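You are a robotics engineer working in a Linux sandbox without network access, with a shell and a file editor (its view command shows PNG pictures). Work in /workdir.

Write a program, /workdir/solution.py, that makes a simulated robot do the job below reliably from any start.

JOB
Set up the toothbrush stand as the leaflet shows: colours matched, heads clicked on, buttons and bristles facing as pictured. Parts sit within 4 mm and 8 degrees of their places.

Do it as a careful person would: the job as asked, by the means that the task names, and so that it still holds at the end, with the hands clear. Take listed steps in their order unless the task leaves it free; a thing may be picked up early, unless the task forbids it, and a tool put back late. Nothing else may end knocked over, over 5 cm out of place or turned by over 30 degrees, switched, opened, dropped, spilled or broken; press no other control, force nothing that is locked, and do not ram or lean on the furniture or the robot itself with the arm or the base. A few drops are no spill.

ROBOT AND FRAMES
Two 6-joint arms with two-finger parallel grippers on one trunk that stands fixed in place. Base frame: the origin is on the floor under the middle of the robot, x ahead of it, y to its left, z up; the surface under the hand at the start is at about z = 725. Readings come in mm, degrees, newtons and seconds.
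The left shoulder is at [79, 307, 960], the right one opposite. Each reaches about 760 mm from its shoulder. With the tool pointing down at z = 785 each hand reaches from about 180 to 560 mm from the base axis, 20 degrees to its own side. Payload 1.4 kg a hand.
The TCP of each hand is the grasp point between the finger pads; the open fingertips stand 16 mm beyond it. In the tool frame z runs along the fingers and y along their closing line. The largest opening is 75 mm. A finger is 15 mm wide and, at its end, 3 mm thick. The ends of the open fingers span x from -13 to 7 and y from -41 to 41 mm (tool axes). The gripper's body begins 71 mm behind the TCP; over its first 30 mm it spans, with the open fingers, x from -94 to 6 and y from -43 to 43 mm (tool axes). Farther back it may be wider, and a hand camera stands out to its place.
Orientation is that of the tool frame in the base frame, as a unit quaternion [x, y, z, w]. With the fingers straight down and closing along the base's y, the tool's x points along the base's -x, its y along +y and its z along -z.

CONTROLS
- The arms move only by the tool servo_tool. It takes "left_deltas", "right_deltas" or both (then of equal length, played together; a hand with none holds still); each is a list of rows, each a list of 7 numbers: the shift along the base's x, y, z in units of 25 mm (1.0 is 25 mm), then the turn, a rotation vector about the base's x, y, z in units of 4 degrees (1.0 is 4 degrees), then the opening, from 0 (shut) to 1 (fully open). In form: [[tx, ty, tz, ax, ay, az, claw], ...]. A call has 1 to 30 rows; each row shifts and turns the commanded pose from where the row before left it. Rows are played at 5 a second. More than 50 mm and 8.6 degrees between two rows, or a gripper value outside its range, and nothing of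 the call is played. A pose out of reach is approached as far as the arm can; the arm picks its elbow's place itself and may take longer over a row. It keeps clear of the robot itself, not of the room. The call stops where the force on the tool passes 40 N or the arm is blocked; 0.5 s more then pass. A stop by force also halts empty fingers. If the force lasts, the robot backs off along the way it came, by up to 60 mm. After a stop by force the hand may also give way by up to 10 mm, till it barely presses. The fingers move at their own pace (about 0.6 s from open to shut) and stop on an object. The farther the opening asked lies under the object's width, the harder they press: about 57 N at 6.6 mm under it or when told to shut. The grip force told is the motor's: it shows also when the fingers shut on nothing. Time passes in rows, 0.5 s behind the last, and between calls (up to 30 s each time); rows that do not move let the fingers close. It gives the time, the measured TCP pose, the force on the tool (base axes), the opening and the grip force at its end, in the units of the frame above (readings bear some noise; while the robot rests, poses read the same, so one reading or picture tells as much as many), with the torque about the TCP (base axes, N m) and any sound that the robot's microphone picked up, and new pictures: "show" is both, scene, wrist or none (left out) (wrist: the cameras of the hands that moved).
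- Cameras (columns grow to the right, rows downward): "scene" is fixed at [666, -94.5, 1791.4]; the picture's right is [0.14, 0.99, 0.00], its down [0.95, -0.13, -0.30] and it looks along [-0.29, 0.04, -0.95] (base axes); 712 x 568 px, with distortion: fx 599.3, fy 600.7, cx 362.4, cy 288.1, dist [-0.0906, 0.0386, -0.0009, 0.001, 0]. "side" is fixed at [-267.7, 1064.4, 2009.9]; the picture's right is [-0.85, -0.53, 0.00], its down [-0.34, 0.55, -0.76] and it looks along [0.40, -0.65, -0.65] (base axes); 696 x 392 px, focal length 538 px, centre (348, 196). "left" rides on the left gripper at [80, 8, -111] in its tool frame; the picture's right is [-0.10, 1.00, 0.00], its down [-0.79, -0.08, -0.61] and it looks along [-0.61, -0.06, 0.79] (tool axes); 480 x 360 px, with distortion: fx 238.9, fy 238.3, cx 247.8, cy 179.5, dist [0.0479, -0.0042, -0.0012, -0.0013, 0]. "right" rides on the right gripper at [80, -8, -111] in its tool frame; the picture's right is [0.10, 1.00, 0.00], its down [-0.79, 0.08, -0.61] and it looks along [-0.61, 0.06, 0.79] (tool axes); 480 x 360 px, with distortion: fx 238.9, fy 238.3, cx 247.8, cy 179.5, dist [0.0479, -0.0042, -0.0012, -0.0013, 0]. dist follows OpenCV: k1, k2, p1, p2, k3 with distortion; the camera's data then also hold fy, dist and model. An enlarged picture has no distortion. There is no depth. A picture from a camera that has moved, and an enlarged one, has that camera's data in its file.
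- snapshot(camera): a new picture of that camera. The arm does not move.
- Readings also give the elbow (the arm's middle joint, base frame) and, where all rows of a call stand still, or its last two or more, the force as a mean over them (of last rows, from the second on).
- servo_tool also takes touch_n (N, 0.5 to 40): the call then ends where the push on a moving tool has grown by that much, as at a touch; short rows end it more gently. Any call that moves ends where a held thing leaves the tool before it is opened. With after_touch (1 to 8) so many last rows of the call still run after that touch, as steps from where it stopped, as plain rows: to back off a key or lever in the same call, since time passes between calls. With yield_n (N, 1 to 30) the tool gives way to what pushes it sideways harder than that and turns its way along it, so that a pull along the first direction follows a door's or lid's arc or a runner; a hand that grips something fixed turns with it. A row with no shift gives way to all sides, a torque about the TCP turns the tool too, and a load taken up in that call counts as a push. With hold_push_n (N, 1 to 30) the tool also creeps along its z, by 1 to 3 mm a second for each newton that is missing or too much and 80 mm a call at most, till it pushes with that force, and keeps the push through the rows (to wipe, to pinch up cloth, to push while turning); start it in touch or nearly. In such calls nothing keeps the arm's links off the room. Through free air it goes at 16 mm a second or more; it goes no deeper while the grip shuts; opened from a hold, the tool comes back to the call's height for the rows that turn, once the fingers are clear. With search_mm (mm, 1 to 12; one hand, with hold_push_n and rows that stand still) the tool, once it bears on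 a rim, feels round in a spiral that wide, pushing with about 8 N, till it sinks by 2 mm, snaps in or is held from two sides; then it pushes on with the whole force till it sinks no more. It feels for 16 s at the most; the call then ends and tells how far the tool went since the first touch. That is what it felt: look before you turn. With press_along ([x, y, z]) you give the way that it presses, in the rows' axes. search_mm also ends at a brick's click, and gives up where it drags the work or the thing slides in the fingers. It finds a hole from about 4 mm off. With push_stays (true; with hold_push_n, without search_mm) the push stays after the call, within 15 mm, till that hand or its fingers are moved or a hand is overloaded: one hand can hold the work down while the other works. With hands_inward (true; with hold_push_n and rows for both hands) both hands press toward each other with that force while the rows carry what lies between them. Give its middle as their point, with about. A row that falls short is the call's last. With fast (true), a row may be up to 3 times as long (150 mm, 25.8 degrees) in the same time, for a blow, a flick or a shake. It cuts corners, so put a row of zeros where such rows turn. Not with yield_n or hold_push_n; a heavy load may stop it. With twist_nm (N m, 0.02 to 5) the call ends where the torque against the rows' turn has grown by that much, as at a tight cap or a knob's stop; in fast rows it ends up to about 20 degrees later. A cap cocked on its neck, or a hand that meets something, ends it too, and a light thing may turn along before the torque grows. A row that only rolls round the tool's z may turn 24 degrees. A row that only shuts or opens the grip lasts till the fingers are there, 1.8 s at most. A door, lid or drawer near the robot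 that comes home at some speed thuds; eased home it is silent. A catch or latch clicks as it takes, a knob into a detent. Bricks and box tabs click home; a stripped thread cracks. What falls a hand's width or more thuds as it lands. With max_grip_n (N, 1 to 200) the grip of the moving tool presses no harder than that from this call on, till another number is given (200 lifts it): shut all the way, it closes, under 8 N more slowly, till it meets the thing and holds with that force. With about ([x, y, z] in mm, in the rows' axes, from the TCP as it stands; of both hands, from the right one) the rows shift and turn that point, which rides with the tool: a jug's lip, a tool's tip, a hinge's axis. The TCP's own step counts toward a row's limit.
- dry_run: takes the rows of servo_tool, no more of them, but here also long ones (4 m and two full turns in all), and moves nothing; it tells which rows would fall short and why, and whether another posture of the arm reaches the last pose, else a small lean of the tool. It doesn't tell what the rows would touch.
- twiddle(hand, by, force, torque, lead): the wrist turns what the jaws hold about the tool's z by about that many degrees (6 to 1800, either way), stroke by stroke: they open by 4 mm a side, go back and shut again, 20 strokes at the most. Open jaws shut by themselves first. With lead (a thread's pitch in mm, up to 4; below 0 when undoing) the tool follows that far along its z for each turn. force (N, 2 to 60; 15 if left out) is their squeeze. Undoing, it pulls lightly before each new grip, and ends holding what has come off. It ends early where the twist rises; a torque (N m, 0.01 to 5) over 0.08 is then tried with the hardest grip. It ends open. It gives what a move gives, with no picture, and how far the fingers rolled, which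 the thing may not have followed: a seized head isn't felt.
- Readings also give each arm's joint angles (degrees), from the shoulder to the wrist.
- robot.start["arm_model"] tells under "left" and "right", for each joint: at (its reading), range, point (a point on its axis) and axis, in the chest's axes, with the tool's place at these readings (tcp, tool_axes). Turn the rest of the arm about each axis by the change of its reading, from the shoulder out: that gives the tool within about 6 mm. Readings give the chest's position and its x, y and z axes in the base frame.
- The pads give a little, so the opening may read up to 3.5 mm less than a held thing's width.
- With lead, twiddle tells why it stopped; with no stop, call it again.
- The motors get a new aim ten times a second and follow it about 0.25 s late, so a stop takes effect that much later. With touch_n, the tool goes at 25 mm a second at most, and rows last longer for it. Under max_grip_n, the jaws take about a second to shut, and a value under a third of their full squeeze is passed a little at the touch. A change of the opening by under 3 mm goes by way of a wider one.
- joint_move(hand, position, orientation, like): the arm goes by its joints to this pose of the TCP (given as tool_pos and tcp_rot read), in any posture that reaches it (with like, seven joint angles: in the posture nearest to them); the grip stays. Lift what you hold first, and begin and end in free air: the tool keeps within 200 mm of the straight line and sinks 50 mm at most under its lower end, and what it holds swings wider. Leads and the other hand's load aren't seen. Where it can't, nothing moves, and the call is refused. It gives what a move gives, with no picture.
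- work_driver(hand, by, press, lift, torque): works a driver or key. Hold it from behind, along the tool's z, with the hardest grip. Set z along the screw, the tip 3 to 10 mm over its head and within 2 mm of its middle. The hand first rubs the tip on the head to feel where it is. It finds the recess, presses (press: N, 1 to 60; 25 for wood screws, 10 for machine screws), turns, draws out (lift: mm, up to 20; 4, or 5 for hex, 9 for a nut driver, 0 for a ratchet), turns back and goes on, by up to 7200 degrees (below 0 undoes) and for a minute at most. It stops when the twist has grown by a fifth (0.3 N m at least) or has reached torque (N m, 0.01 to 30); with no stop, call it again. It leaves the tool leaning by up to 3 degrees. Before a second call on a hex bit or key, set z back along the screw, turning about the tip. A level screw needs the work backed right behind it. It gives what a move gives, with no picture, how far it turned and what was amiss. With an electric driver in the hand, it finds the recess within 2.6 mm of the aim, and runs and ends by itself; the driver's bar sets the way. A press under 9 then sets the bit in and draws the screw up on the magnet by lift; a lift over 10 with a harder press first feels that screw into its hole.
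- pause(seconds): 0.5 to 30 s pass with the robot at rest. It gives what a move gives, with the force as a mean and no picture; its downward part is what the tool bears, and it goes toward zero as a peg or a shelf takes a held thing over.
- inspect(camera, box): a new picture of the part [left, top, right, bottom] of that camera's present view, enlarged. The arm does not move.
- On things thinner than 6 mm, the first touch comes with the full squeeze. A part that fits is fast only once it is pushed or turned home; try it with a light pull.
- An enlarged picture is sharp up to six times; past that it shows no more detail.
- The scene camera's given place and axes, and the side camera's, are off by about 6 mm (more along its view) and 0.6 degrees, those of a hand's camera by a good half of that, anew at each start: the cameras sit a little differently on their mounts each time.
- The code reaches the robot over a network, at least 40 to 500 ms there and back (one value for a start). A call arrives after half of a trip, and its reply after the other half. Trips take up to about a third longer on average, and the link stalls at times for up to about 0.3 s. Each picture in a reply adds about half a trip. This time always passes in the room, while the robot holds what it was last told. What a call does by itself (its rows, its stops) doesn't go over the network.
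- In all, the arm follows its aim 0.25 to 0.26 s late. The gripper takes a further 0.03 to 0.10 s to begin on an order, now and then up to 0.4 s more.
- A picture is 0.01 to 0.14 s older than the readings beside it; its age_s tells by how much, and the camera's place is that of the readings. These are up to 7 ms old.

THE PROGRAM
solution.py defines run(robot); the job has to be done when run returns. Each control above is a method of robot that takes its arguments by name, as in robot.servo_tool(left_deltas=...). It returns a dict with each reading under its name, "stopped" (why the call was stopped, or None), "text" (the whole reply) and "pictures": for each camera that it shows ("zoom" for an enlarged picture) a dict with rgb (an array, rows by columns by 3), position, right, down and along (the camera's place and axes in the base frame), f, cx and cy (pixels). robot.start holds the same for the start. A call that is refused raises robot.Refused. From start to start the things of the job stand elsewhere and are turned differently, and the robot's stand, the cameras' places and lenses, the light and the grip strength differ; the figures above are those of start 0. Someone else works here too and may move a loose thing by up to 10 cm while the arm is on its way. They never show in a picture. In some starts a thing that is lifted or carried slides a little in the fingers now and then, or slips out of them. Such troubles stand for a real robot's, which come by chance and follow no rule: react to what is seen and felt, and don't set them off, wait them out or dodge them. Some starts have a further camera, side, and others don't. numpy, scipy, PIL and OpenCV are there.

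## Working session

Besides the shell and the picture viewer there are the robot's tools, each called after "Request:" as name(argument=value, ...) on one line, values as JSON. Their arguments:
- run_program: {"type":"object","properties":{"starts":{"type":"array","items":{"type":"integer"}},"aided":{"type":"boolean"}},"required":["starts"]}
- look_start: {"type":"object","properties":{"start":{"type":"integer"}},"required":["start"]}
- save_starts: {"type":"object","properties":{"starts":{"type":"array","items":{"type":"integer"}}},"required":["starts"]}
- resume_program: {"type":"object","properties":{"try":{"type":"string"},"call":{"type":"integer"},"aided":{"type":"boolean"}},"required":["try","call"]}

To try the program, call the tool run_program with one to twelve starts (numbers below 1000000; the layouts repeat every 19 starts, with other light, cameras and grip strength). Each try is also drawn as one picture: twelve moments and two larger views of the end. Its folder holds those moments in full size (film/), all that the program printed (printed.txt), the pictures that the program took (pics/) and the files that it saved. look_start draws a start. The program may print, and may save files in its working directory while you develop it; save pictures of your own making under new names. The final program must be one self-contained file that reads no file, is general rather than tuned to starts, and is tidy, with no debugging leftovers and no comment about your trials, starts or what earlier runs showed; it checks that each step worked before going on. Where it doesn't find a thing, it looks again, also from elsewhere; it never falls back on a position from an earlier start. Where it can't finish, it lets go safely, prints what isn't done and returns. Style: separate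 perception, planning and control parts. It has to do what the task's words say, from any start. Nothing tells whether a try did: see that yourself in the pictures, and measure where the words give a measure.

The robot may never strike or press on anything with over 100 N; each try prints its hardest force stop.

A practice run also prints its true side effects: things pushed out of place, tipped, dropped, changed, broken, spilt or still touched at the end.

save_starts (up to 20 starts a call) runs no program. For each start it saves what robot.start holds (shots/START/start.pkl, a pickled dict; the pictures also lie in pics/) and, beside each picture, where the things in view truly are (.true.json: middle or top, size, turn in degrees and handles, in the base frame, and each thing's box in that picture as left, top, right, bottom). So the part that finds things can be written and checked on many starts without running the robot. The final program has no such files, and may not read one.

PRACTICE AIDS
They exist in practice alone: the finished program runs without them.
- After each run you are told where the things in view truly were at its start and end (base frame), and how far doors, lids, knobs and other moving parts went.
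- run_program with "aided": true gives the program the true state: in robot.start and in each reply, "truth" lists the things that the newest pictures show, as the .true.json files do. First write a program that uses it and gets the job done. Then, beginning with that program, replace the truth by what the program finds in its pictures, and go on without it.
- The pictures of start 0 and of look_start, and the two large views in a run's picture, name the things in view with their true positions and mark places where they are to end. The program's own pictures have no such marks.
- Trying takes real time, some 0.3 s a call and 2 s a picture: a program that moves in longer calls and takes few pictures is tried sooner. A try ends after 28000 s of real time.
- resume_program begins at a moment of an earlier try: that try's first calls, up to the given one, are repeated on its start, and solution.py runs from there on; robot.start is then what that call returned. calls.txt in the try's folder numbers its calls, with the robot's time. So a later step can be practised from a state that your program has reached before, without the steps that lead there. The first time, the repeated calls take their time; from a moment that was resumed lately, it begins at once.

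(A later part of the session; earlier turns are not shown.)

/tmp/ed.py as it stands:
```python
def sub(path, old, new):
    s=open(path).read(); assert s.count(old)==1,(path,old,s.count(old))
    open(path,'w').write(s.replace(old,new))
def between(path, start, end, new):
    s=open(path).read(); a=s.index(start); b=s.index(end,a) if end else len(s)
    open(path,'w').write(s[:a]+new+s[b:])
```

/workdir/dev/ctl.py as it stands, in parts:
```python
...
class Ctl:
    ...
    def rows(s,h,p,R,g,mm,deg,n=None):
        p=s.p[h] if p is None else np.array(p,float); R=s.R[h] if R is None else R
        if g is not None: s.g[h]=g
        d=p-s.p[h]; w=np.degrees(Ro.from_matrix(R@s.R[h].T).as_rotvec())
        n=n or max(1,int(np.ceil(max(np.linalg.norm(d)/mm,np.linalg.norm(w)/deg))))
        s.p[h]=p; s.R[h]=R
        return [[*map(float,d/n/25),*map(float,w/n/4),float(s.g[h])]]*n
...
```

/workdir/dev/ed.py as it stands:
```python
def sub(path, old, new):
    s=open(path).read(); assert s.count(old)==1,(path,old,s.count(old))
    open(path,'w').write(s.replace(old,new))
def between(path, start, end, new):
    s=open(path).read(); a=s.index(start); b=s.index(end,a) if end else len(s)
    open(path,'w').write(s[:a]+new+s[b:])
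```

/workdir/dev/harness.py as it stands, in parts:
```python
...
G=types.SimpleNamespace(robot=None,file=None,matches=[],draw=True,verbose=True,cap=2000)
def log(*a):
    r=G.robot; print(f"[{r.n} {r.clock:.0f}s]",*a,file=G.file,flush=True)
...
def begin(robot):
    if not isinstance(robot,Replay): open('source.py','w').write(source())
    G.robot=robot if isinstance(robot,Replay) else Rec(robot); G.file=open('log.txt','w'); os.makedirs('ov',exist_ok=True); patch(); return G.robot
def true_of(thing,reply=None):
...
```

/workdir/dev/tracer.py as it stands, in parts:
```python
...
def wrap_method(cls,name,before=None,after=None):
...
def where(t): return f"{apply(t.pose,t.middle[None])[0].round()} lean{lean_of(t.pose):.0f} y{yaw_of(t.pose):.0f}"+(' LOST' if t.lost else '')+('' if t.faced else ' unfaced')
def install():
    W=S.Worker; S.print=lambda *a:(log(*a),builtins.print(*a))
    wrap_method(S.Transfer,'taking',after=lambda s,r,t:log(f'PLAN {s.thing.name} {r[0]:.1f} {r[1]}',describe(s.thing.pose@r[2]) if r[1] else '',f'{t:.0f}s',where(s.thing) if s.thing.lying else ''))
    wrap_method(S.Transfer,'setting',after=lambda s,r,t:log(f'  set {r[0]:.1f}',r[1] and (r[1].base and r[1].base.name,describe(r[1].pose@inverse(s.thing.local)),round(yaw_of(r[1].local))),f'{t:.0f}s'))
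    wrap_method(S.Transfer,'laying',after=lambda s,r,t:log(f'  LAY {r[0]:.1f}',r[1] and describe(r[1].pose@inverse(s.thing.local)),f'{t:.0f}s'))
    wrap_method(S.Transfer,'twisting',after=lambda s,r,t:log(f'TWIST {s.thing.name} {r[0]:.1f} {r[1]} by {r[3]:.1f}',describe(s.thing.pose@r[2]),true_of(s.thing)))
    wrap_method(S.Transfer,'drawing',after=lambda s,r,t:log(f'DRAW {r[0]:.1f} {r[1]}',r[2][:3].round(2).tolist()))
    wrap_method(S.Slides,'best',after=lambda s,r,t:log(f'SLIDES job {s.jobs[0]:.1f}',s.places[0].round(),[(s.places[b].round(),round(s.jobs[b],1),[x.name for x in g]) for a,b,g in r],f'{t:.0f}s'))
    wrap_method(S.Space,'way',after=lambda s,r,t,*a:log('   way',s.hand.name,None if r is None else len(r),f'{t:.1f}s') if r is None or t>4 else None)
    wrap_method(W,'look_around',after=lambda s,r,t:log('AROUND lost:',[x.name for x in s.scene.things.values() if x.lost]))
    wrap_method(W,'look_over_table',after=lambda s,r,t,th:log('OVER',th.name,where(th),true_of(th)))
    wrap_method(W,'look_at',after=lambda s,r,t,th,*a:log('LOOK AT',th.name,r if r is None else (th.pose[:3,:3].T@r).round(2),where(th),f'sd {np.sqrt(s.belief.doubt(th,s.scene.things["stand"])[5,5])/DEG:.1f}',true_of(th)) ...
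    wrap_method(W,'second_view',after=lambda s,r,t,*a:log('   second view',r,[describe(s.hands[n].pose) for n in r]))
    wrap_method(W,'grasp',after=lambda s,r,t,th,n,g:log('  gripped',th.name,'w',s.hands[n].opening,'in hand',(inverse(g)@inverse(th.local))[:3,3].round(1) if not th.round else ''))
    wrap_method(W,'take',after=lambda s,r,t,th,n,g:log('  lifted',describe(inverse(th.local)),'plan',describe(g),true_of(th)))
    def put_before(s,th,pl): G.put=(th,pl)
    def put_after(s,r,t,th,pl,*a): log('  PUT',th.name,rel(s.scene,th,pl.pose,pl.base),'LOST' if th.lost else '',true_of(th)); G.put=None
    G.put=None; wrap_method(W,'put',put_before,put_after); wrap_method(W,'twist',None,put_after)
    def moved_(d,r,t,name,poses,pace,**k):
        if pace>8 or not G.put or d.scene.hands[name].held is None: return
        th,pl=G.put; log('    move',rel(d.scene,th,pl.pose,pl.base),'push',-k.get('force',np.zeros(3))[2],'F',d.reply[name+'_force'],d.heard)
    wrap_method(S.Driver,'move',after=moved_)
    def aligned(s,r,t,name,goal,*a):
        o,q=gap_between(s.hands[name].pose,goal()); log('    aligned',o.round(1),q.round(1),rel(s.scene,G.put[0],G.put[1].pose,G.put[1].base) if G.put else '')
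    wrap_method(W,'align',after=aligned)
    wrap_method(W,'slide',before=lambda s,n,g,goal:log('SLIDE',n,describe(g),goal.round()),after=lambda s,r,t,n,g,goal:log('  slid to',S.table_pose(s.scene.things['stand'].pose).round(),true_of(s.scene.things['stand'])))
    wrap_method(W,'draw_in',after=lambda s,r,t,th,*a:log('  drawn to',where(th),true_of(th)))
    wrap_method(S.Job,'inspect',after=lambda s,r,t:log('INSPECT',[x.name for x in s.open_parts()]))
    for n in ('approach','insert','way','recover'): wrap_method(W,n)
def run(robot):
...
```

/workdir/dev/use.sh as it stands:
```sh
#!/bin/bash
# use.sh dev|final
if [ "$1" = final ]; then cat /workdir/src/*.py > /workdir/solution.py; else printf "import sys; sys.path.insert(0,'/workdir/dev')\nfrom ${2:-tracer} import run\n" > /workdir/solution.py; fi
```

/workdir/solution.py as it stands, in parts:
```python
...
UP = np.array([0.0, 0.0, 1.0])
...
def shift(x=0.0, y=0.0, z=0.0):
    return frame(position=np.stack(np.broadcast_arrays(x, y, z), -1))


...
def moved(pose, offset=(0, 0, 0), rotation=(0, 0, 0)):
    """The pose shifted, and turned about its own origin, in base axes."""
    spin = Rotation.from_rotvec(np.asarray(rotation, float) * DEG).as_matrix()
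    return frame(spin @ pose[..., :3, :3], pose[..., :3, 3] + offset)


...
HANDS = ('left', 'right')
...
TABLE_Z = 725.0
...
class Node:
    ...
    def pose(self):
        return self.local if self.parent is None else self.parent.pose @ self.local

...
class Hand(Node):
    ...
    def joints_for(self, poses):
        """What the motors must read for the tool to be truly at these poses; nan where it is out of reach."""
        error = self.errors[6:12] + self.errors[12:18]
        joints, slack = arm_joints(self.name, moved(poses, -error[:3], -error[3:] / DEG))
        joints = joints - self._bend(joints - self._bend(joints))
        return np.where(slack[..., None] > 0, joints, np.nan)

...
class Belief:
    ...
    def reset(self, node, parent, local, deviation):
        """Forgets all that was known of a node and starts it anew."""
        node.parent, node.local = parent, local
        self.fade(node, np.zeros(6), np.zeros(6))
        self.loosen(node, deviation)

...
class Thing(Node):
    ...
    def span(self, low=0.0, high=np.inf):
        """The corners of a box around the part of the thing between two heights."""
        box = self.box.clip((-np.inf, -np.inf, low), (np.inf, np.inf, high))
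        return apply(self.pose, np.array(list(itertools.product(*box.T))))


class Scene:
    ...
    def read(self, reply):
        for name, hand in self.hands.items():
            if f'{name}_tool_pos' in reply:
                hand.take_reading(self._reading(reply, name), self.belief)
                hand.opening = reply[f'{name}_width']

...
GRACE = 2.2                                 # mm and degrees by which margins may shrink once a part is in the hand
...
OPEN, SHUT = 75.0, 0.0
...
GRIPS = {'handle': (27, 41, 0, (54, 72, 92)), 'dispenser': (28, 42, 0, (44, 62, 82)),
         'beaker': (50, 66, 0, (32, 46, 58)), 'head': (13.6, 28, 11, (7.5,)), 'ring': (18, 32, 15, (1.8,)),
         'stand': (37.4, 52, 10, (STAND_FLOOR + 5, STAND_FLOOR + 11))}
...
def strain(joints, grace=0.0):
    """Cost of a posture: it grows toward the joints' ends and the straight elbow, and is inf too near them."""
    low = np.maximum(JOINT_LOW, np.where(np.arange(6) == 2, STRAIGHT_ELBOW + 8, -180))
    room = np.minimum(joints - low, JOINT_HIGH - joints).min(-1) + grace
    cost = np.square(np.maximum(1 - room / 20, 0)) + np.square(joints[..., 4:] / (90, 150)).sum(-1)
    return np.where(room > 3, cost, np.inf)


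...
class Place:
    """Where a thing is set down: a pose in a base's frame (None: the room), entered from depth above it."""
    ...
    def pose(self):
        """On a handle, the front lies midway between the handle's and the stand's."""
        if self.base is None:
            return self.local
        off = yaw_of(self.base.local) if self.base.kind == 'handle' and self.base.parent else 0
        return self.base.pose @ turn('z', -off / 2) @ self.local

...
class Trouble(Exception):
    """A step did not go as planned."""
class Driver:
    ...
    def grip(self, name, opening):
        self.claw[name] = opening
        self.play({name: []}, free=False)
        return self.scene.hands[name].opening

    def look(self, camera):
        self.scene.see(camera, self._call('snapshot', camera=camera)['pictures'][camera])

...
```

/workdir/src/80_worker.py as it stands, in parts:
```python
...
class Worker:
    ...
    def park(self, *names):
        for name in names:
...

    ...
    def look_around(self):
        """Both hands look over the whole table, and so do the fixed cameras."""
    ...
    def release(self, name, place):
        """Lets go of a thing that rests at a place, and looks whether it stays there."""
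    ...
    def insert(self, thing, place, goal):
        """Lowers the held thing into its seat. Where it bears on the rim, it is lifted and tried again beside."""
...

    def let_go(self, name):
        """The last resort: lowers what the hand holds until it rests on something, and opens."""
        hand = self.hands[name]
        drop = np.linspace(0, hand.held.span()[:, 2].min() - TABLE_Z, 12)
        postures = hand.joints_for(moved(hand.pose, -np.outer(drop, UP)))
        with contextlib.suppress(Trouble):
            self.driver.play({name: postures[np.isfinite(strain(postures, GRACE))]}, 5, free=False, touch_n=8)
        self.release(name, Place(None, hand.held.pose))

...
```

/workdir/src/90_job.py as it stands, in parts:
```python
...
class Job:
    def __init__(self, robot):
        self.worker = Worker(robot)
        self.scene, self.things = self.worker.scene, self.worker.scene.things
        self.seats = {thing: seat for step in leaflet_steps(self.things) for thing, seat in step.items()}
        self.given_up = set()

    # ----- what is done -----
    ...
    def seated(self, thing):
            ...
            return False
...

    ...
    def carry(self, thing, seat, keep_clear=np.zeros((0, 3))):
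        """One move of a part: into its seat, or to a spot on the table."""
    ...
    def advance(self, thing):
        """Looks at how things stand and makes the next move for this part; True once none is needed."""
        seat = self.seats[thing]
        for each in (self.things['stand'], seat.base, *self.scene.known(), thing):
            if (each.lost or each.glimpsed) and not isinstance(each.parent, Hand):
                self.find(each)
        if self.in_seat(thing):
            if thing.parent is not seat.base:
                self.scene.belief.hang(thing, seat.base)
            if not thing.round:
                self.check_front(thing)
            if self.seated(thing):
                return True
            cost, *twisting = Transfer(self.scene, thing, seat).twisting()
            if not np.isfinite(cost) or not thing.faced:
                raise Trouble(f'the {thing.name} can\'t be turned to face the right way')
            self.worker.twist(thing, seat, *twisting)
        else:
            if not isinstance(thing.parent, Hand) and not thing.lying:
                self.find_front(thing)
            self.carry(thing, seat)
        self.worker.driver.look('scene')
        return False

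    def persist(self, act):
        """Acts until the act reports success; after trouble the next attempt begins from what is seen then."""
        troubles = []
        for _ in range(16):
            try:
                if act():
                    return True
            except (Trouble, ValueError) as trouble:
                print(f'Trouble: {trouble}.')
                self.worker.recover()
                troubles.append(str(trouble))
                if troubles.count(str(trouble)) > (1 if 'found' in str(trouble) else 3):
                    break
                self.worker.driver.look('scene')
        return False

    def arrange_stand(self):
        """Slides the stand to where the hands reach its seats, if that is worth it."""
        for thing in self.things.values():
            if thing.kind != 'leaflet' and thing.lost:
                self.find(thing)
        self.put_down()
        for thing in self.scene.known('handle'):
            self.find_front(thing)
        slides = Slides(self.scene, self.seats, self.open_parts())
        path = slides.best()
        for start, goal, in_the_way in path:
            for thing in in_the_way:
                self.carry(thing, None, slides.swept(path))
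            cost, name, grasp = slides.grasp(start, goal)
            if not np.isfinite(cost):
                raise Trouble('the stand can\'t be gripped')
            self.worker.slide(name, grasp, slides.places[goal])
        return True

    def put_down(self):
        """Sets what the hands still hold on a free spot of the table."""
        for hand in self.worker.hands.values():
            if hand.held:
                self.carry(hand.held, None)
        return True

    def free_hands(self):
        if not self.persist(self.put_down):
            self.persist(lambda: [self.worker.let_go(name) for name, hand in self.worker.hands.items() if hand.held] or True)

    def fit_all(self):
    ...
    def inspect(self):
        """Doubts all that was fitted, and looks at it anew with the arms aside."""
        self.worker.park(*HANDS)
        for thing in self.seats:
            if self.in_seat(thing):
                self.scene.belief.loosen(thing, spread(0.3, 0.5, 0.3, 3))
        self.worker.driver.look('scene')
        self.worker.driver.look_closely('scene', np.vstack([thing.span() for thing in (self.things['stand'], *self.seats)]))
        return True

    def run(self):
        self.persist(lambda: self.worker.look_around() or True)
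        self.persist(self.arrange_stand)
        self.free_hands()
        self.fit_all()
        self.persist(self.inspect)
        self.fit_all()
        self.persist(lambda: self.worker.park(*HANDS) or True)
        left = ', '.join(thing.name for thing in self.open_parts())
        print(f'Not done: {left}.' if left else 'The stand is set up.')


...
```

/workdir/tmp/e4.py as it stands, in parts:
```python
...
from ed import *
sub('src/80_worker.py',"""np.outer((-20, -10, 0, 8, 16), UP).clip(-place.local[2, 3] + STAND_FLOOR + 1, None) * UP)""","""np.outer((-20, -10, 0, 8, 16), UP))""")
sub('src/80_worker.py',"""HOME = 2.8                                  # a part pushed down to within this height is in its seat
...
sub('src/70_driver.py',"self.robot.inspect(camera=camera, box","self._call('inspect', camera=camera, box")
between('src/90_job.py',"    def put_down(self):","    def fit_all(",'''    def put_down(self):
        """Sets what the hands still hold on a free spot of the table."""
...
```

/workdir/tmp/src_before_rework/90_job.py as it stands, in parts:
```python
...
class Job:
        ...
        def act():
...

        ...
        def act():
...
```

Request:
run_program(starts=[100,101,102,103])

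```text
start 100: the program ran to its end; ended at 1128 s after 584 calls; force stops 0; side effects: none; picture: runs/016_start100/film.png
truly, at the start (base frame, mm): toothbrush stand middle [647.0, 9.0, 755.0], turned 82.0 degrees; toothbrush handle middle [476.0, 262.0, 805.0], turned -85.0 degrees; marker ring middle [396.0, -353.0, 729.0], turned 82.0 degrees; toothbrush handle middle [465.0, 392.0, 805.0], turned -85.0 degrees; marker ring middle [500.0, -168.0, 737.0], turned 7.0 degrees; toothbrush handle middle [471.0, 327.0, 805.0], turned -85.0 degrees; marker ring middle [627.0, -357.0, 729.0], turned -150.0 degrees; toothpaste dispenser middle [497.0, 116.0, 783.0], turned -100.0 degrees; rinsing beaker middle [492.0, -10.0, 763.0], turned 58.0 degrees; brush head middle [531.0, -191.0, 768.0], turned -108.0 degrees; brush head middle [516.0, -239.0, 768.0], turned -108.0 degrees; brush head middle [500.0, -286.0, 768.0], turned -108.0 degrees; brush head rack middle [492.0, -231.0, 736.0], turned -108.0 degrees; handle holder middle [471.0, 327.0, 735.0], turned -85.0 degrees
truly, at the end (base frame, mm): toothbrush stand middle [469.0, 82.0, 755.0], turned 4.0 degrees; toothbrush handle middle [352.0, 74.0, 811.0], turned 5.0 degrees; toothbrush handle middle [407.0, 78.0, 811.0], turned 2.0 degrees; toothbrush handle middle [462.0, 81.0, 811.0], turned 2.0 degrees; marker ring middle [462.0, 82.0, 863.0], turned -108.0 degrees; toothpaste dispenser middle [517.0, 86.0, 795.0], turned -117.0 degrees; rinsing beaker middle [581.0, 91.0, 775.0], turned 51.0 degrees; brush head middle [352.0, 71.0, 903.0], turned 5.0 degrees; brush head middle [407.0, 75.0, 903.0], turned 4.0 degrees; brush head middle [462.0, 79.0, 903.0], turned 5.0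 degrees; handle holder middle [470.0, 327.0, 735.0], turned -85.0 degrees
Trouble: the stand can't be gripped.
The stand is set up.

start 101: the program crashed; ended at 111 s after 60 calls; force stops 0; side effects: none; picture: runs/016_start101/film.png
truly, at the start (base frame, mm): toothbrush stand middle [466.0, -72.0, 755.0], turned -88.0 degrees; toothbrush handle middle [321.0, 147.0, 805.0], turned -125.0 degrees; marker ring middle [401.0, -273.0, 729.0], turned -118.0 degrees; toothbrush handle middle [395.0, 254.0, 805.0], turned -125.0 degrees; marker ring middle [376.0, -52.0, 729.0], turned -46.0 degrees; toothbrush handle middle [358.0, 200.0, 805.0], turned -125.0 degrees; marker ring middle [229.0, -366.0, 737.0], turned 147.0 degrees; toothpaste dispenser middle [500.0, 224.0, 783.0], turned -102.0 degrees; rinsing beaker middle [517.0, -418.0, 763.0], turned -109.0 degrees; brush head middle [316.0, -285.0, 768.0], turned -103.0 degrees; brush head middle [305.0, -334.0, 768.0], turned -103.0 degrees; brush head middle [293.0, -383.0, 768.0], turned -103.0 degrees; handle holder middle [358.0, 200.0, 735.0], turned -125.0 degrees; brush head rack middle [280.0, -328.0, 736.0], turned -103.0 degrees; leaflet middle [686.0, 18.0, 858.0], turned -85.0 degrees
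truly, at the end (base frame, mm): toothbrush stand middle [466.0, -72.0, 755.0], turned -88.0 degrees; toothbrush handle middle [463.0, 44.0, 811.0], turned -88.0 degrees; marker ring middle [401.0, -273.0, 729.0], turned -118.0 degrees; toothbrush handle middle [364.0, 355.0, 738.0], turned -106.0 degrees; marker ring middle [376.0, -52.0, 729.0], turned -46.0 degrees; toothbrush handle middle [357.0, 201.0, 805.0], turned -125.0 degrees; marker ring middle [229.0, -366.0, 737.0], turned 147.0 degrees; toothpaste dispenser middle [500.0, 224.0, 783.0], turned -102.0 degrees; rinsing beaker middle [517.0, -418.0, 763.0], turned -109.0 degrees; brush head middle [316.0, -285.0, 768.0], turned -103.0 degrees; brush head middle [305.0, -334.0, 768.0], turned -103.0 degrees; brush head middle [293.0, -383.0, 768.0], turned -103.0 degrees; handle holder middle [357.0, 201.0, 735.0], turned -125.0 degrees; brush head rack middle [280.0, -328.0, 736.0], turned -103.0 degrees; leaflet middle [686.0, 18.0, 858.0], turned -85.0 degrees
Trouble: the orange handle is no longer in the fingers.
Traceback (most recent call last):
  File "solution.py", line 2379, in persist
    if act():
       ~~~^^
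  File "solution.py", line 2423, in <lambda>
    if ready and thing not in self.given_up and not self.persist(lambda: self.advance(thing)):
                                                                         ~~~~~~~~~~~~^^^^^^^
  File "solution.py", line 2370, in advance
    self.carry(thing, seat)
    ~~~~~~~~~~^^^^^^^^^^^^^
  File "solution.py", line 2337, in carry
    self.worker.take(thing, *taking)
    ~~~~~~~~~~~~~~~~^^^^^^^^^^^^^^^^
  File "solution.py", line 2070, in take
    self.check_hold(name)
    ~~~~~~~~~~~~~~~^^^^^^
  File "solution.py", line 2020, in check_hold
    raise Trouble(f'the {hand.held.name} is no longer in the fingers')
<run_path>.Trouble: the orange handle is no longer in the fingers

During handling of the above exception, another exception occurred:

Traceback (most recent call last):
  File "solution.py", line 2450, in run
    Job(robot).run()
    ~~~~~~~~~~~~~~^^
  File "solution.py", line 2441, in run
    self.fit_all()
    ~~~~~~~~~~~~^^
  File "solution.py", line 2423, in fit_all
    if ready and thing not in self.given_up and not self.persist(lambda: self.advance(thing)):
                                                    ~~~~~~~~~~~~^^^^^^^^^^^^^^^^^^^^^^^^^^^^^
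  File "solution.py", line 2383, in persist
    self.worker.recover()
    ~~~~~~~~~~~~~~~~~~~^^
  File "solution.py", line 2245, in recover
    if hand.held and self.driver.grip(name, SHUT) < GRIPS[hand.held.kind][0] - 8:
                     ~~~~~~~~~~~~~~~~^^^^^^^^^^^^
  File "solution.py", line 1820, in grip
    self.play({name: []}, free=False)
    ~~~~~~~~~^^^^^^^^^^^^^^^^^^^^^^^^
  File "solution.py", line 1809, in play
    raise Trouble(self.reply['stopped'] or 'the arm fell short of its way')
<run_path>.Trouble: stopped in row 1 (left hand): the held thing left the tool; the commanded pose is now the measured one

start 102: the program ran to its end; ended at 1016 s after 532 calls; force stops 0; side effects: none; picture: runs/016_start102/film.png
truly, at the start (base frame, mm): toothbrush stand middle [548.0, -15.0, 755.0], turned -13.0 degrees; toothbrush handle middle [520.0, 228.0, 805.0], turned -64.0 degrees; marker ring middle [542.0, -360.0, 729.0], turned 139.0 degrees; toothbrush handle middle [463.0, 345.0, 805.0], turned -64.0 degrees; marker ring middle [348.0, -273.0, 729.0], turned 151.0 degrees; toothbrush handle middle [491.0, 286.0, 805.0], turned -64.0 degrees; marker ring middle [332.0, -407.0, 729.0], turned 139.0 degrees; toothpaste dispenser middle [556.0, 143.0, 783.0], turned -124.0 degrees; rinsing beaker middle [637.0, -245.0, 763.0], turned -31.0 degrees; brush head middle [497.0, -152.0, 768.0], turned -75.0 degrees; brush head middle [510.0, -200.0, 768.0], turned -75.0 degrees; brush head middle [522.0, -248.0, 768.0], turned -75.0 degrees; handle holder middle [491.0, 286.0, 735.0], turned -64.0 degrees
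truly, at the end (base frame, mm): toothbrush stand middle [495.0, 0.0, 755.0], turned -30.0 degrees; toothbrush handle middle [394.0, 59.0, 811.0], turned -30.0 degrees; marker ring middle [394.0, 59.0, 863.0], turned -179.0 degrees; toothbrush handle middle [441.0, 32.0, 811.0], turned -30.0 degrees; marker ring middle [441.0, 32.0, 863.0], turned 173.0 degrees; toothbrush handle middle [488.0, 3.0, 811.0], turned -31.0 degrees; marker ring middle [489.0, 3.0, 863.0], turned -170.0 degrees; toothpaste dispenser middle [535.0, -25.0, 795.0], turned -46.0 degrees; rinsing beaker middle [592.0, -57.0, 775.0], turned 22.0 degrees; brush head middle [392.0, 56.0, 903.0], turned -29.0 degrees; brush head middle [439.0, 29.0, 903.0], turned -30.0 degrees; brush head middle [487.0, 1.0, 903.0], turned -29.0 degrees
Trouble: the work has shifted.
Trouble: a pose is out of the right arm's reach.
The stand is set up.

start 103: the program ran to its end; ended at 991 s after 557 calls; force stops 0; side effects: none; picture: runs/016_start103/film.png
truly, at the start (base frame, mm): toothbrush stand middle [593.0, -84.0, 755.0], turned 18.0 degrees; toothbrush handle middle [408.0, 120.0, 805.0], turned -116.0 degrees; marker ring middle [379.0, -220.0, 729.0], turned -170.0 degrees; toothbrush handle middle [465.0, 237.0, 805.0], turned -116.0 degrees; marker ring middle [718.0, -294.0, 729.0], turned 53.0 degrees; toothbrush handle middle [436.0, 178.0, 805.0], turned -116.0 degrees; marker ring middle [369.0, -14.0, 729.0], turned 100.0 degrees; toothpaste dispenser middle [623.0, 185.0, 783.0], turned -85.0 degrees; rinsing beaker middle [678.0, -233.0, 763.0], turned -4.0 degrees; brush head middle [565.0, -268.0, 768.0], turned -97.0 degrees; brush head middle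 [559.0, -318.0, 768.0], turned -97.0 degrees; brush head middle [552.0, -367.0, 768.0], turned -97.0 degrees; handle holder middle [436.0, 178.0, 735.0], turned -116.0 degrees; brush head rack middle [534.0, -314.0, 736.0], turned -97.0 degrees
truly, at the end (base frame, mm): toothbrush stand middle [506.0, -92.0, 755.0], turned -32.0 degrees; toothbrush handle middle [407.0, -30.0, 811.0], turned -33.0 degrees; marker ring middle [406.0, -29.0, 863.0], turned -166.0 degrees; toothbrush handle middle [454.0, -59.0, 811.0], turned -33.0 degrees; marker ring middle [454.0, -59.0, 863.0], turned 51.0 degrees; toothbrush handle middle [499.0, -87.0, 811.0], turned -29.0 degrees; marker ring middle [499.0, -87.0, 863.0], turned 131.0 degrees; toothpaste dispenser middle [547.0, -116.0, 795.0], turned -53.0 degrees; rinsing beaker middle [602.0, -151.0, 775.0], turned 57.0 degrees; brush head middle [405.0, -32.0, 903.0], turned -31.0 degrees; brush head middle [452.0, -61.0, 903.0], turned -32.0 degrees; brush head middle [498.0, -90.0, 903.0], turned -31.0 degrees
The stand is set up.
```

```bash
cd /workdir; ls runs/016_start101 runs/016_start101/film; tail -22 runs/016_start101/calls.txt | cut -c1-260; ls runs/016_start101/pics | tail -8
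```

```text
runs/016_start101:
calls.txt
film
film.png
pics
printed.txt
solution.py

runs/016_start101/film:
00_0s.png
01_5s.png
02_15s.png
03_46s.png
04_53s.png
05_66s.png
06_73s.png
07_83s.png
08_86s.png
09_96s.png
10_109s.png
11_111s.png
39 79.6 s servo_tool
40 81.0 s servo_tool
41 82.2 s servo_tool
42 83.1 s servo_tool
43 85.3 s servo_tool
44 85.4 s snapshot
45 85.9 s inspect
46 86.3 s snapshot
47 95.5 s servo_tool
48 95.5 s snapshot
49 99.6 s servo_tool
50 99.7 s snapshot
51 100.4 s inspect
52 102.0 s servo_tool
53 102.1 s inspect
54 104.6 s servo_tool
55 104.6 s inspect
56 106.9 s servo_tool
57 106.9 s inspect
58 108.6 s servo_tool
59 110.7 s servo_tool
60 111.5 s servo_tool
061_zoom.json
061_zoom.png
064_zoom.json
064_zoom.png
066_zoom.json
066_zoom.png
068_zoom.json
068_zoom.png
```

View /workdir/runs/016_start101/film.png

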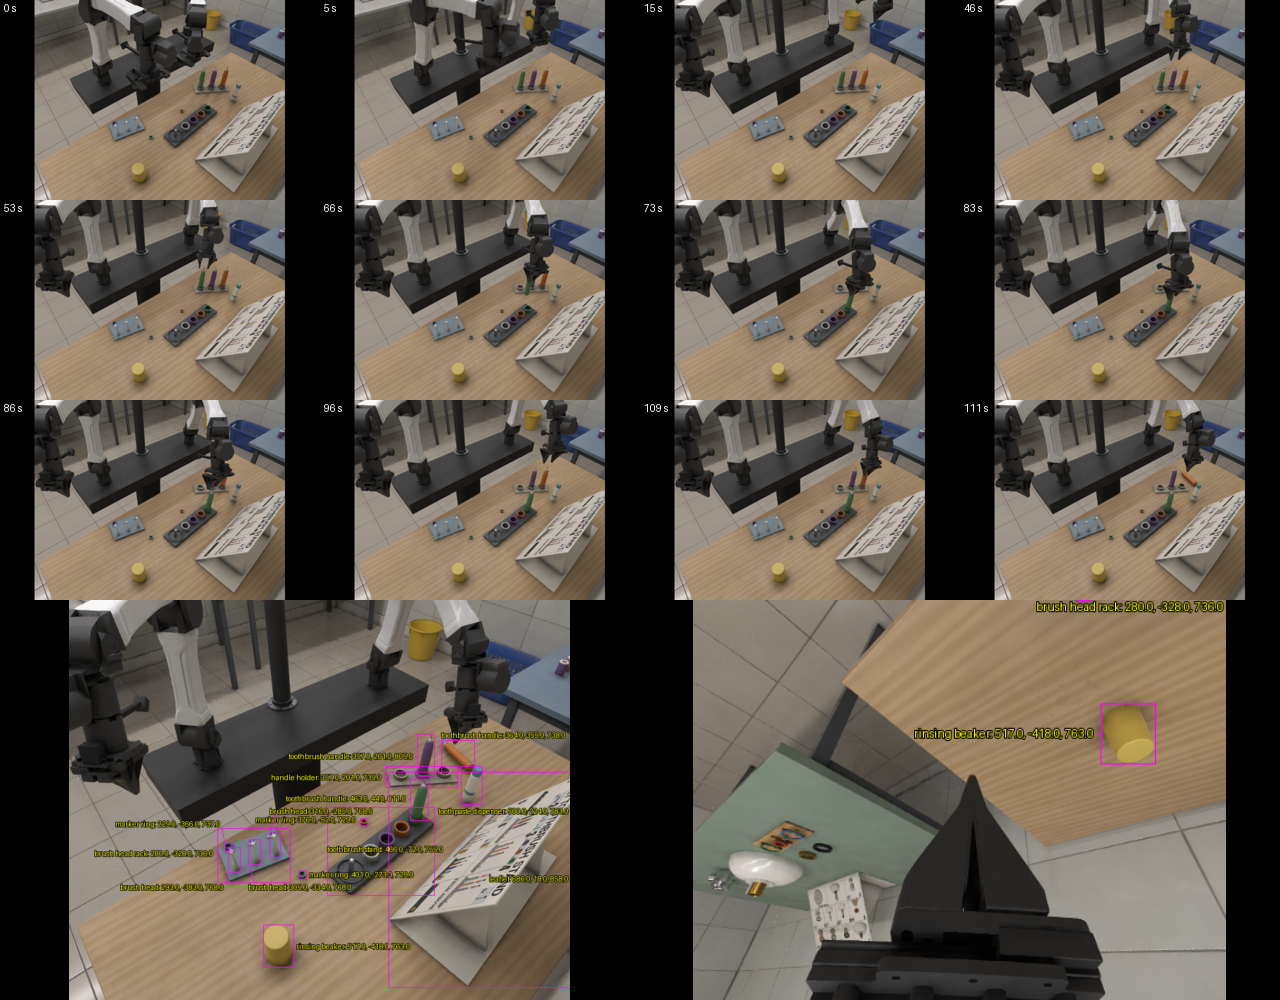

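```bash
cd /workdir; cat > tmp/e5.py <<'EOF'
import sys; sys.path.insert(0,'dev')
from ed import *
between('src/90_job.py',"    def persist(self, act):","    def arrange_stand(",'''    def persist(self, act):
        """Acts until the act asks for no further turn; after trouble it begins again from what is seen then."""
        troubles = []
        for _ in range(16):
            try:
                if self.shaken:
                    self.worker.recover()
                    self.shaken = False
                if not act():
                    return True
            except (Trouble, ValueError) as trouble:
                print(f'Trouble: {trouble}.')
                self.shaken = True
                troubles.append(str(trouble))
                if troubles.count(str(trouble)) > (1 if 'found' in str(trouble) else 3):
                    break
        return False

''')
s=open('src/90_job.py').read()
s=s.replace("        self.given_up = set()\n","        self.given_up, self.shaken = set(), False\n")
s=s.replace("makes the next move for this part; True once none is needed.","makes the next move for this part; False once none is needed.")
s=s.replace("""            if self.seated(thing):
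                return True
""","""            if self.seated(thing):
                return False
""").replace("""        self.worker.driver.look('scene')
        return False
""","""        self.worker.driver.look('scene')
        return True
""")
s=s.replace("slides.places[goal])\n        return True\n","slides.places[goal])\n").replace("self.carry(hand.held, None)\n        return True\n","self.carry(hand.held, None)\n")
s=s.replace("*self.seats)]))\n        return True\n","*self.seats)]))\n")
s=s.replace("""            self.persist(lambda: [self.worker.let_go(name) for name, hand in self.worker.hands.items() if hand.held] or True)
""","""            self.persist(self.worker.let_go)
""")
s=s.replace("self.persist(lambda: self.worker.look_around() or True)","self.persist(self.worker.look_around)").replace("self.worker.park(*HANDS) or True)","self.worker.park(*HANDS))")
open('src/90_job.py','w').write(s)
between('src/80_worker.py',"    def let_go(self, name):",None,'''    def let_go(self):
        """The last resort: lowers what the hands hold until it rests on something, and opens."""
        for name, hand in self.hands.items():
            if hand.held:
                drop = np.linspace(0, hand.held.span()[:, 2].min() - TABLE_Z, 12)
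                postures = hand.joints_for(moved(hand.pose, -np.outer(drop, UP)))
                with contextlib.suppress(Trouble):
                    self.driver.play({name: postures[np.isfinite(strain(postures, GRACE))]}, 5, free=False, touch_n=8)
                self.release(name, Place(None, hand.held.pose))

    def recover(self):
        """After trouble: notes what is no longer in the fingers, and looks at how things stand."""
        for name, hand in self.hands.items():
            if hand.held and self.driver.grip(name, SHUT) < GRIPS[hand.held.kind][0] - 8:
                self.belief.reset(hand.held, None, shift(*hand.pose[:2, 3], TABLE_Z), np.zeros(6))
                hand.held.known, hand.held = False, None
        self.driver.look('scene')
''')
EOF
python3 tmp/e5.py
cat > dev/droptest.py <<'EOF'
"Development: lets parts fall on purpose, and keeps the job's state for resuming."
from tracer import *
import tracer,json,copy
def keep_states():
    rec=S.Worker.recover
    def recover(w):
        j=G.job; r=w.driver.robot; w.driver.robot=None; reply=w.driver.reply; w.driver.reply=None
        try: pickle.dump(j,open(f'state_{G.robot.n+G.base}.pkl','wb'))
        finally: w.driver.robot=r; w.driver.reply=reply
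        log('STATE',G.robot.n+G.base); rec(w)
    S.Worker.recover=recover
    init=S.Job.__init__
    def i(j,robot): G.job=j; init(j,robot)
    S.Job.__init__=i; G.base=0
def inject(robot):
    cfg=json.load(open('/workdir/dev/drops.json'))
    rnd=np.random.default_rng(int(abs(robot.start['left_tool_pos'][0]*1000+robot.start['right_tool_pos'][1]*10))+cfg['seed'])
    G.drops={}
    for group in cfg['groups']:
        G.drops[group[rnd.integers(len(group))]]=rnd.uniform(0,1)
    log('DROPS',G.drops); G.open=False
    play=S.Driver.play; rows=S.Driver._rows
    def _rows(d,name,*a):
        r=rows(d,name,*a)
        if G.open: r=r[:-4]+[x[:6]+[min((d.scene.hands[name].opening+12)/75,1)] for x in r[-4:]]
        return r
    def p(d,paths,*a,**k):
        for name,way in paths.items():
            h=d.scene.hands[name].held
            if h and h.name in G.drops and G.put and len(way)>4:
                n=max(2,int(G.drops.pop(h.name)*len(way))); G.open=True
                try: play(d,{name:way[:n]},*a,**k)
                finally: G.open=False
                log('DROPPED',h.name,'at',h.pose[:3,3].round()); raise S.Trouble('injected drop of '+h.name)
        return play(d,paths,*a,**k)
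    S.Driver.play=p; S.Driver._rows=_rows
def run(robot):
    robot=begin(robot); install(); keep_states(); inject(robot); G.cap=2600; t=time.process_time()
    try: S.run(robot)
    except Exception: log(traceback.format_exc()); print(traceback.format_exc())
    log('END cpu',round(time.process_time()-t))
EOF
cat > dev/resume.py <<'EOF'
"Development: goes on from a kept state (dev/resume.json)."
from droptest import *
def run(robot):
    cfg=json.load(open('/workdir/dev/resume.json'))
    robot=begin(robot); install(); keep_states(); G.base=cfg['call']; G.cap=robot.start['clock']+cfg.get('seconds',400)
    j=G.job=pickle.load(open(f"/workdir/runs/{cfg['try']}/state_{cfg['call']}.pkl",'rb')); j.worker.driver.robot=robot; j.worker.driver.reply=robot.start
    try:
        for name in cfg['parts']: log('RESULT',name,j.persist(lambda:j.advance(j.things[name])))
    except Exception: log(traceback.format_exc()); print(traceback.format_exc())
    log('END')
EOF
cat > dev/drops.json <<'EOF'
{"seed":0,"groups":[["green handle","orange handle","purple handle"],["green ring","orange ring","purple ring"],["first head","second head","third head"],["dispenser","beaker"]]}
EOF
python3 - <<'EOF'
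import sys; sys.path.insert(0,'/workdir/dev')
from ed import *
sub('/workdir/dev/tracer.py',"    for n in ('approach','insert','way','recover')","    wrap_method(S.Job,'find',after=lambda s,r,t,th:log('FOUND',th.name,where(th),true_of(th)))\n    for n in ('approach','insert','way','recover')")
EOF
dev/use.sh dev droptest; cat solution.py
```

```text
import sys; sys.path.insert(0,'/workdir/dev')
from droptest import run
```

Request:
run_program(starts=[101,104,105,106], aided=true)

```text
start 101: the program ran to its end; ended at 1245 s after 671 calls; force stops 0; side effects: none; picture: runs/017_start101/film.png
truly, at the start (base frame, mm): toothbrush stand middle [466.0, -72.0, 755.0], turned -88.0 degrees; toothbrush handle middle [321.0, 147.0, 805.0], turned -125.0 degrees; marker ring middle [401.0, -273.0, 729.0], turned -118.0 degrees; toothbrush handle middle [395.0, 254.0, 805.0], turned -125.0 degrees; marker ring middle [376.0, -52.0, 729.0], turned -46.0 degrees; toothbrush handle middle [358.0, 200.0, 805.0], turned -125.0 degrees; marker ring middle [229.0, -366.0, 737.0], turned 147.0 degrees; toothpaste dispenser middle [500.0, 224.0, 783.0], turned -102.0 degrees; rinsing beaker middle [517.0, -418.0, 763.0], turned -109.0 degrees; brush head middle [316.0, -285.0, 768.0], turned -103.0 degrees; brush head middle [305.0, -334.0, 768.0], turned -103.0 degrees; brush head middle [293.0, -383.0, 768.0], turned -103.0 degrees; handle holder middle [358.0, 200.0, 735.0], turned -125.0 degrees; brush head rack middle [280.0, -328.0, 736.0], turned -103.0 degrees; leaflet middle [686.0, 18.0, 858.0], turned -85.0 degrees
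truly, at the end (base frame, mm): toothbrush stand middle [464.0, -132.0, 755.0], turned -82.0 degrees; toothbrush handle middle [449.0, -15.0, 811.0], turned -87.0 degrees; marker ring middle [448.0, -15.0, 863.0], turned -85.0 degrees; toothbrush handle middle [455.0, -70.0, 811.0], turned -84.0 degrees; marker ring middle [455.0, -69.0, 863.0], turned -101.0 degrees; toothbrush handle middle [463.0, -124.0, 811.0], turned -83.0 degrees; marker ring middle [462.0, -125.0, 863.0], turned -118.0 degrees; toothpaste dispenser middle [466.0, 144.0, 738.0], turned 159.0 degrees; rinsing beaker middle [479.0, -244.0, 775.0], turned -90.0 degrees; brush head middle [445.0, -16.0, 903.0], turned -82.0 degrees; brush head middle [453.0, -70.0, 903.0], turned -82.0 degrees; brush head middle [460.0, -124.0, 903.0], turned -90.0 degrees; brush head rack middle [276.0, -338.0, 736.0], turned -102.0 degrees; handle holder middle [355.0, 196.0, 735.0], turned -125.0 degrees
Trouble: injected drop of purple handle.
Trouble: injected drop of purple ring.
Trouble: the work has shifted.
Trouble: injected drop of third head.
Trouble: injected drop of dispenser.
Trouble: the hands can't bring the dispenser to its place.
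Trouble: the hands can't bring the dispenser to its place.
Trouble: the hands can't bring the dispenser to its place.
Trouble: the hands can't bring the dispenser to its place.
Not done: dispenser.

start 104: the program ran to its end; ended at 1984 s after 1005 calls; force stops 0; side effects: none; picture: runs/017_start104/film.png
truly, at the start (base frame, mm): toothbrush stand middle [698.0, 47.0, 755.0], turned -101.0 degrees; toothbrush handle middle [559.0, 162.0, 805.0], turned -61.0 degrees; marker ring middle [508.0, -98.0, 729.0], turned -161.0 degrees; toothbrush handle middle [496.0, 276.0, 805.0], turned -61.0 degrees; marker ring middle [669.0, -311.0, 729.0], turned -106.0 degrees; toothbrush handle middle [527.0, 219.0, 805.0], turned -61.0 degrees; marker ring middle [379.0, 22.0, 729.0], turned -122.0 degrees; toothpaste dispenser middle [696.0, 262.0, 783.0], turned -69.0 degrees; rinsing beaker middle [493.0, 25.0, 763.0], turned 131.0 degrees; brush head middle [519.0, -196.0, 768.0], turned -108.0 degrees; brush head middle [503.0, -244.0, 768.0], turned -108.0 degrees; brush head middle [487.0, -291.0, 768.0], turned -108.0 degrees; handle holder middle [527.0, 219.0, 735.0], turned -61.0 degrees; brush head rack middle [479.0, -236.0, 736.0], turned -108.0 degrees
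truly, at the end (base frame, mm): toothbrush stand middle [689.0, -61.0, 755.0], turned -61.0 degrees; toothbrush handle middle [484.0, -61.0, 737.0], turned -136.0 degrees; marker ring middle [547.0, -310.0, 729.0], turned 61.0 degrees; toothbrush handle middle [529.0, -343.0, 736.0], turned 107.0 degrees; marker ring middle [580.0, -333.0, 734.0], turned -80.0 degrees; toothbrush handle middle [686.0, -54.0, 811.0], turned -61.0 degrees; marker ring middle [686.0, -54.0, 863.0], turned -143.0 degrees; toothpaste dispenser middle [712.0, -102.0, 795.0], turned -114.0 degrees; rinsing beaker middle [539.0, 9.0, 752.0], turned 66.0 degrees; brush head middle [562.0, -401.0, 760.0], turned -78.0 degrees; brush head middle [620.0, -328.0, 734.0], turned 109.0 degrees; brush head middle [609.0, -220.0, 760.0], turned -82.0 degrees
Trouble: the stand is not where it was.
Trouble: injected drop of beaker.
Trouble: the hands can't bring the beaker to its place.
Trouble: the hands can't bring the beaker to its place.
Trouble: the hands can't bring the beaker to its place.
Trouble: the hands can't bring the beaker to its place.
Trouble: injected drop of orange handle.
Trouble: injected drop of orange ring.
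Trouble: injected drop of first head.
Trouble: the first head is not to be found.
Trouble: stopped in row 30 (right hand): the arm was blocked; the commanded pose is now the measured one.
Trouble: stopped in row 30 (right hand): the arm was blocked; the commanded pose is now the measured one.
Trouble: the green handle is not where it was.
Trouble: the green handle is not to be found.
Trouble: the green handle is not to be found.
Trouble: the work has shifted.
Trouble: stopped in row 30 (right hand): the arm was blocked; the commanded pose is now the measured one.
Trouble: the work has shifted.
Trouble: the second head can't be turned to face the right way.
Trouble: the second head can't be turned to face the right way.
Trouble: the second head can't be turned to face the right way.
Trouble: the second head can't be turned to face the right way.
Trouble: a pose is out of the right arm's reach.
Trouble: a pose is out of the right arm's reach.
Trouble: a pose is out of the right arm's reach.
Trouble: a pose is out of the right arm's reach.
Trouble: the hands can't bring the beaker to its place.
Trouble: the hands can't bring the beaker to its place.
Trouble: the hands can't bring the beaker to its place.
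Trouble: the hands can't bring the beaker to its place.
Trouble: the work has shifted.
Trouble: the work has shifted.
Trouble: the work has shifted.
Trouble: the work has shifted.
Trouble: the work has shifted.
Trouble: the work has shifted.
Trouble: the work has shifted.
Trouble: the work has shifted.
Trouble: the hands can't bring the orange handle to its place.
Trouble: the hands can't bring the orange handle to its place.
Trouble: the hands can't bring the orange handle to its place.
Trouble: the hands can't bring the orange handle to its place.
Not done: green handle, orange handle, green ring, orange ring, first head, second head, third head, beaker.

start 105: the program ran to its end; ended at 981 s after 478 calls; force stops 0; side effects: none; picture: runs/017_start105/film.png
truly, at the start (base frame, mm): toothbrush stand middle [405.0, -48.0, 755.0], turned -22.0 degrees; toothbrush handle middle [299.0, 127.0, 805.0], turned -108.0 degrees; marker ring middle [456.0, -432.0, 729.0], turned 63.0 degrees; toothbrush handle middle [340.0, 251.0, 805.0], turned -108.0 degrees; marker ring middle [385.0, -189.0, 729.0], turned -85.0 degrees; toothbrush handle middle [319.0, 189.0, 805.0], turned -108.0 degrees; marker ring middle [255.0, -344.0, 729.0], turned 138.0 degrees; toothpaste dispenser middle [428.0, 146.0, 783.0], turned -130.0 degrees; rinsing beaker middle [522.0, -350.0, 763.0], turned -93.0 degrees; brush head middle [396.0, -275.0, 768.0], turned -92.0 degrees; brush head middle [394.0, -325.0, 768.0], turned -92.0 degrees; brush head middle [392.0, -375.0, 768.0], turned -92.0 degrees; brush head rack middle [369.0, -324.0, 736.0], turned -92.0 degrees; handle holder middle [319.0, 189.0, 735.0], turned -108.0 degrees; leaflet middle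 [735.0, -174.0, 858.0], turned -86.0 degrees
truly, at the end (base frame, mm): toothbrush stand middle [405.0, -48.0, 755.0], turned -22.0 degrees; toothbrush handle middle [297.0, -4.0, 811.0], turned -19.0 degrees; marker ring middle [298.0, -4.0, 863.0], turned 124.0 degrees; toothbrush handle middle [447.0, 93.0, 736.0], turned -129.0 degrees; marker ring middle [385.0, -189.0, 729.0], turned -85.0 degrees; toothbrush handle middle [399.0, -46.0, 811.0], turned -19.0 degrees; marker ring middle [398.0, -46.0, 863.0], turned -125.0 degrees; toothpaste dispenser middle [449.0, -67.0, 795.0], turned -154.0 degrees; rinsing beaker middle [509.0, -92.0, 775.0], turned -61.0 degrees; brush head middle [296.0, -7.0, 903.0], turned -21.0 degrees; brush head middle [393.0, -326.0, 768.0], turned -92.0 degrees; brush head middle [435.0, -226.0, 760.0], turned -58.0 degrees; brush head rack middle [368.0, -325.0, 736.0], turned -92.0 degrees; handle holder middle [318.0, 190.0, 735.0], turned -108.0 degrees
Trouble: injected drop of orange handle.
Trouble: the hands can't bring the orange handle to its place.
Trouble: the hands can't bring the orange handle to its place.
Trouble: the hands can't bring the orange handle to its place.
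Trouble: the hands can't bring the orange handle to its place.
Trouble: injected drop of green ring.
Trouble: injected drop of third head.
Trouble: the third head is not where it was.
Trouble: the hands can't bring the third head to its place.
Trouble: the hands can't bring the third head to its place.
Trouble: the hands can't bring the third head to its place.
Trouble: the hands can't bring the third head to its place.
Trouble: injected drop of beaker.
Trouble: the beaker is not where it was.
Trouble: the beaker is not where it was.
Not done: orange handle, orange ring, second head, third head.

start 106: the program ran to its end; ended at 1530 s after 787 calls; force stops 0; side effects: none; picture: runs/017_start106/film.png
truly, at the start (base frame, mm): toothbrush stand middle [529.0, 80.0, 755.0], turned 7.0 degrees; toothbrush handle middle [386.0, 228.0, 805.0], turned -79.0 degrees; marker ring middle [387.0, -231.0, 729.0], turned 35.0 degrees; toothbrush handle middle [361.0, 355.0, 805.0], turned -79.0 degrees; marker ring middle [662.0, -398.0, 729.0], turned 6.0 degrees; toothbrush handle middle [374.0, 291.0, 805.0], turned -79.0 degrees; marker ring middle [575.0, -346.0, 729.0], turned 54.0 degrees; toothpaste dispenser middle [490.0, 297.0, 783.0], turned -88.0 degrees; rinsing beaker middle [482.0, -69.0, 763.0], turned 165.0 degrees; brush head middle [540.0, -153.0, 768.0], turned -81.0 degrees; brush head middle [548.0, -202.0, 768.0], turned -81.0 degrees; brush head middle [556.0, -251.0, 768.0], turned -81.0 degrees; handle holder middle [374.0, 291.0, 735.0], turned -79.0 degrees; brush head rack middle [523.0, -206.0, 736.0], turned -81.0 degrees
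truly, at the end (base frame, mm): toothbrush stand middle [489.0, 83.0, 755.0], turned 0.0 degrees; toothbrush handle middle [372.0, 82.0, 811.0], turned -3.0 degrees; marker ring middle [372.0, 82.0, 863.0], turned 93.0 degrees; toothbrush handle middle [426.0, 83.0, 811.0], turned -1.0 degrees; marker ring middle [426.0, 83.0, 863.0], turned 56.0 degrees; toothbrush handle middle [481.0, 83.0, 811.0], turned -3.0 degrees; marker ring middle [481.0, 83.0, 863.0], turned 101.0 degrees; toothpaste dispenser middle [537.0, 82.0, 795.0], turned 59.0 degrees; rinsing beaker middle [600.0, 83.0, 775.0], turned -178.0 degrees; brush head middle [372.0, 80.0, 903.0], turned 9.0 degrees; brush head middle [426.0, 80.0, 903.0], turned 0.0 degrees; brush head middle [308.0, -46.0, 727.0], turned -69.0 degrees; handle holder middle [373.0, 291.0, 735.0], turned -79.0 degrees
Trouble: injected drop of green handle.
Trouble: the work has shifted.
Trouble: injected drop of orange ring.
Trouble: injected drop of third head.
Trouble: the third head is not where it was.
Trouble: the fingers did not close well on the third head.
Trouble: the third head is not where it was.
Trouble: the third head is not to be found.
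Trouble: the third head is not to be found.
Trouble: injected drop of dispenser.
Not done: third head.
```

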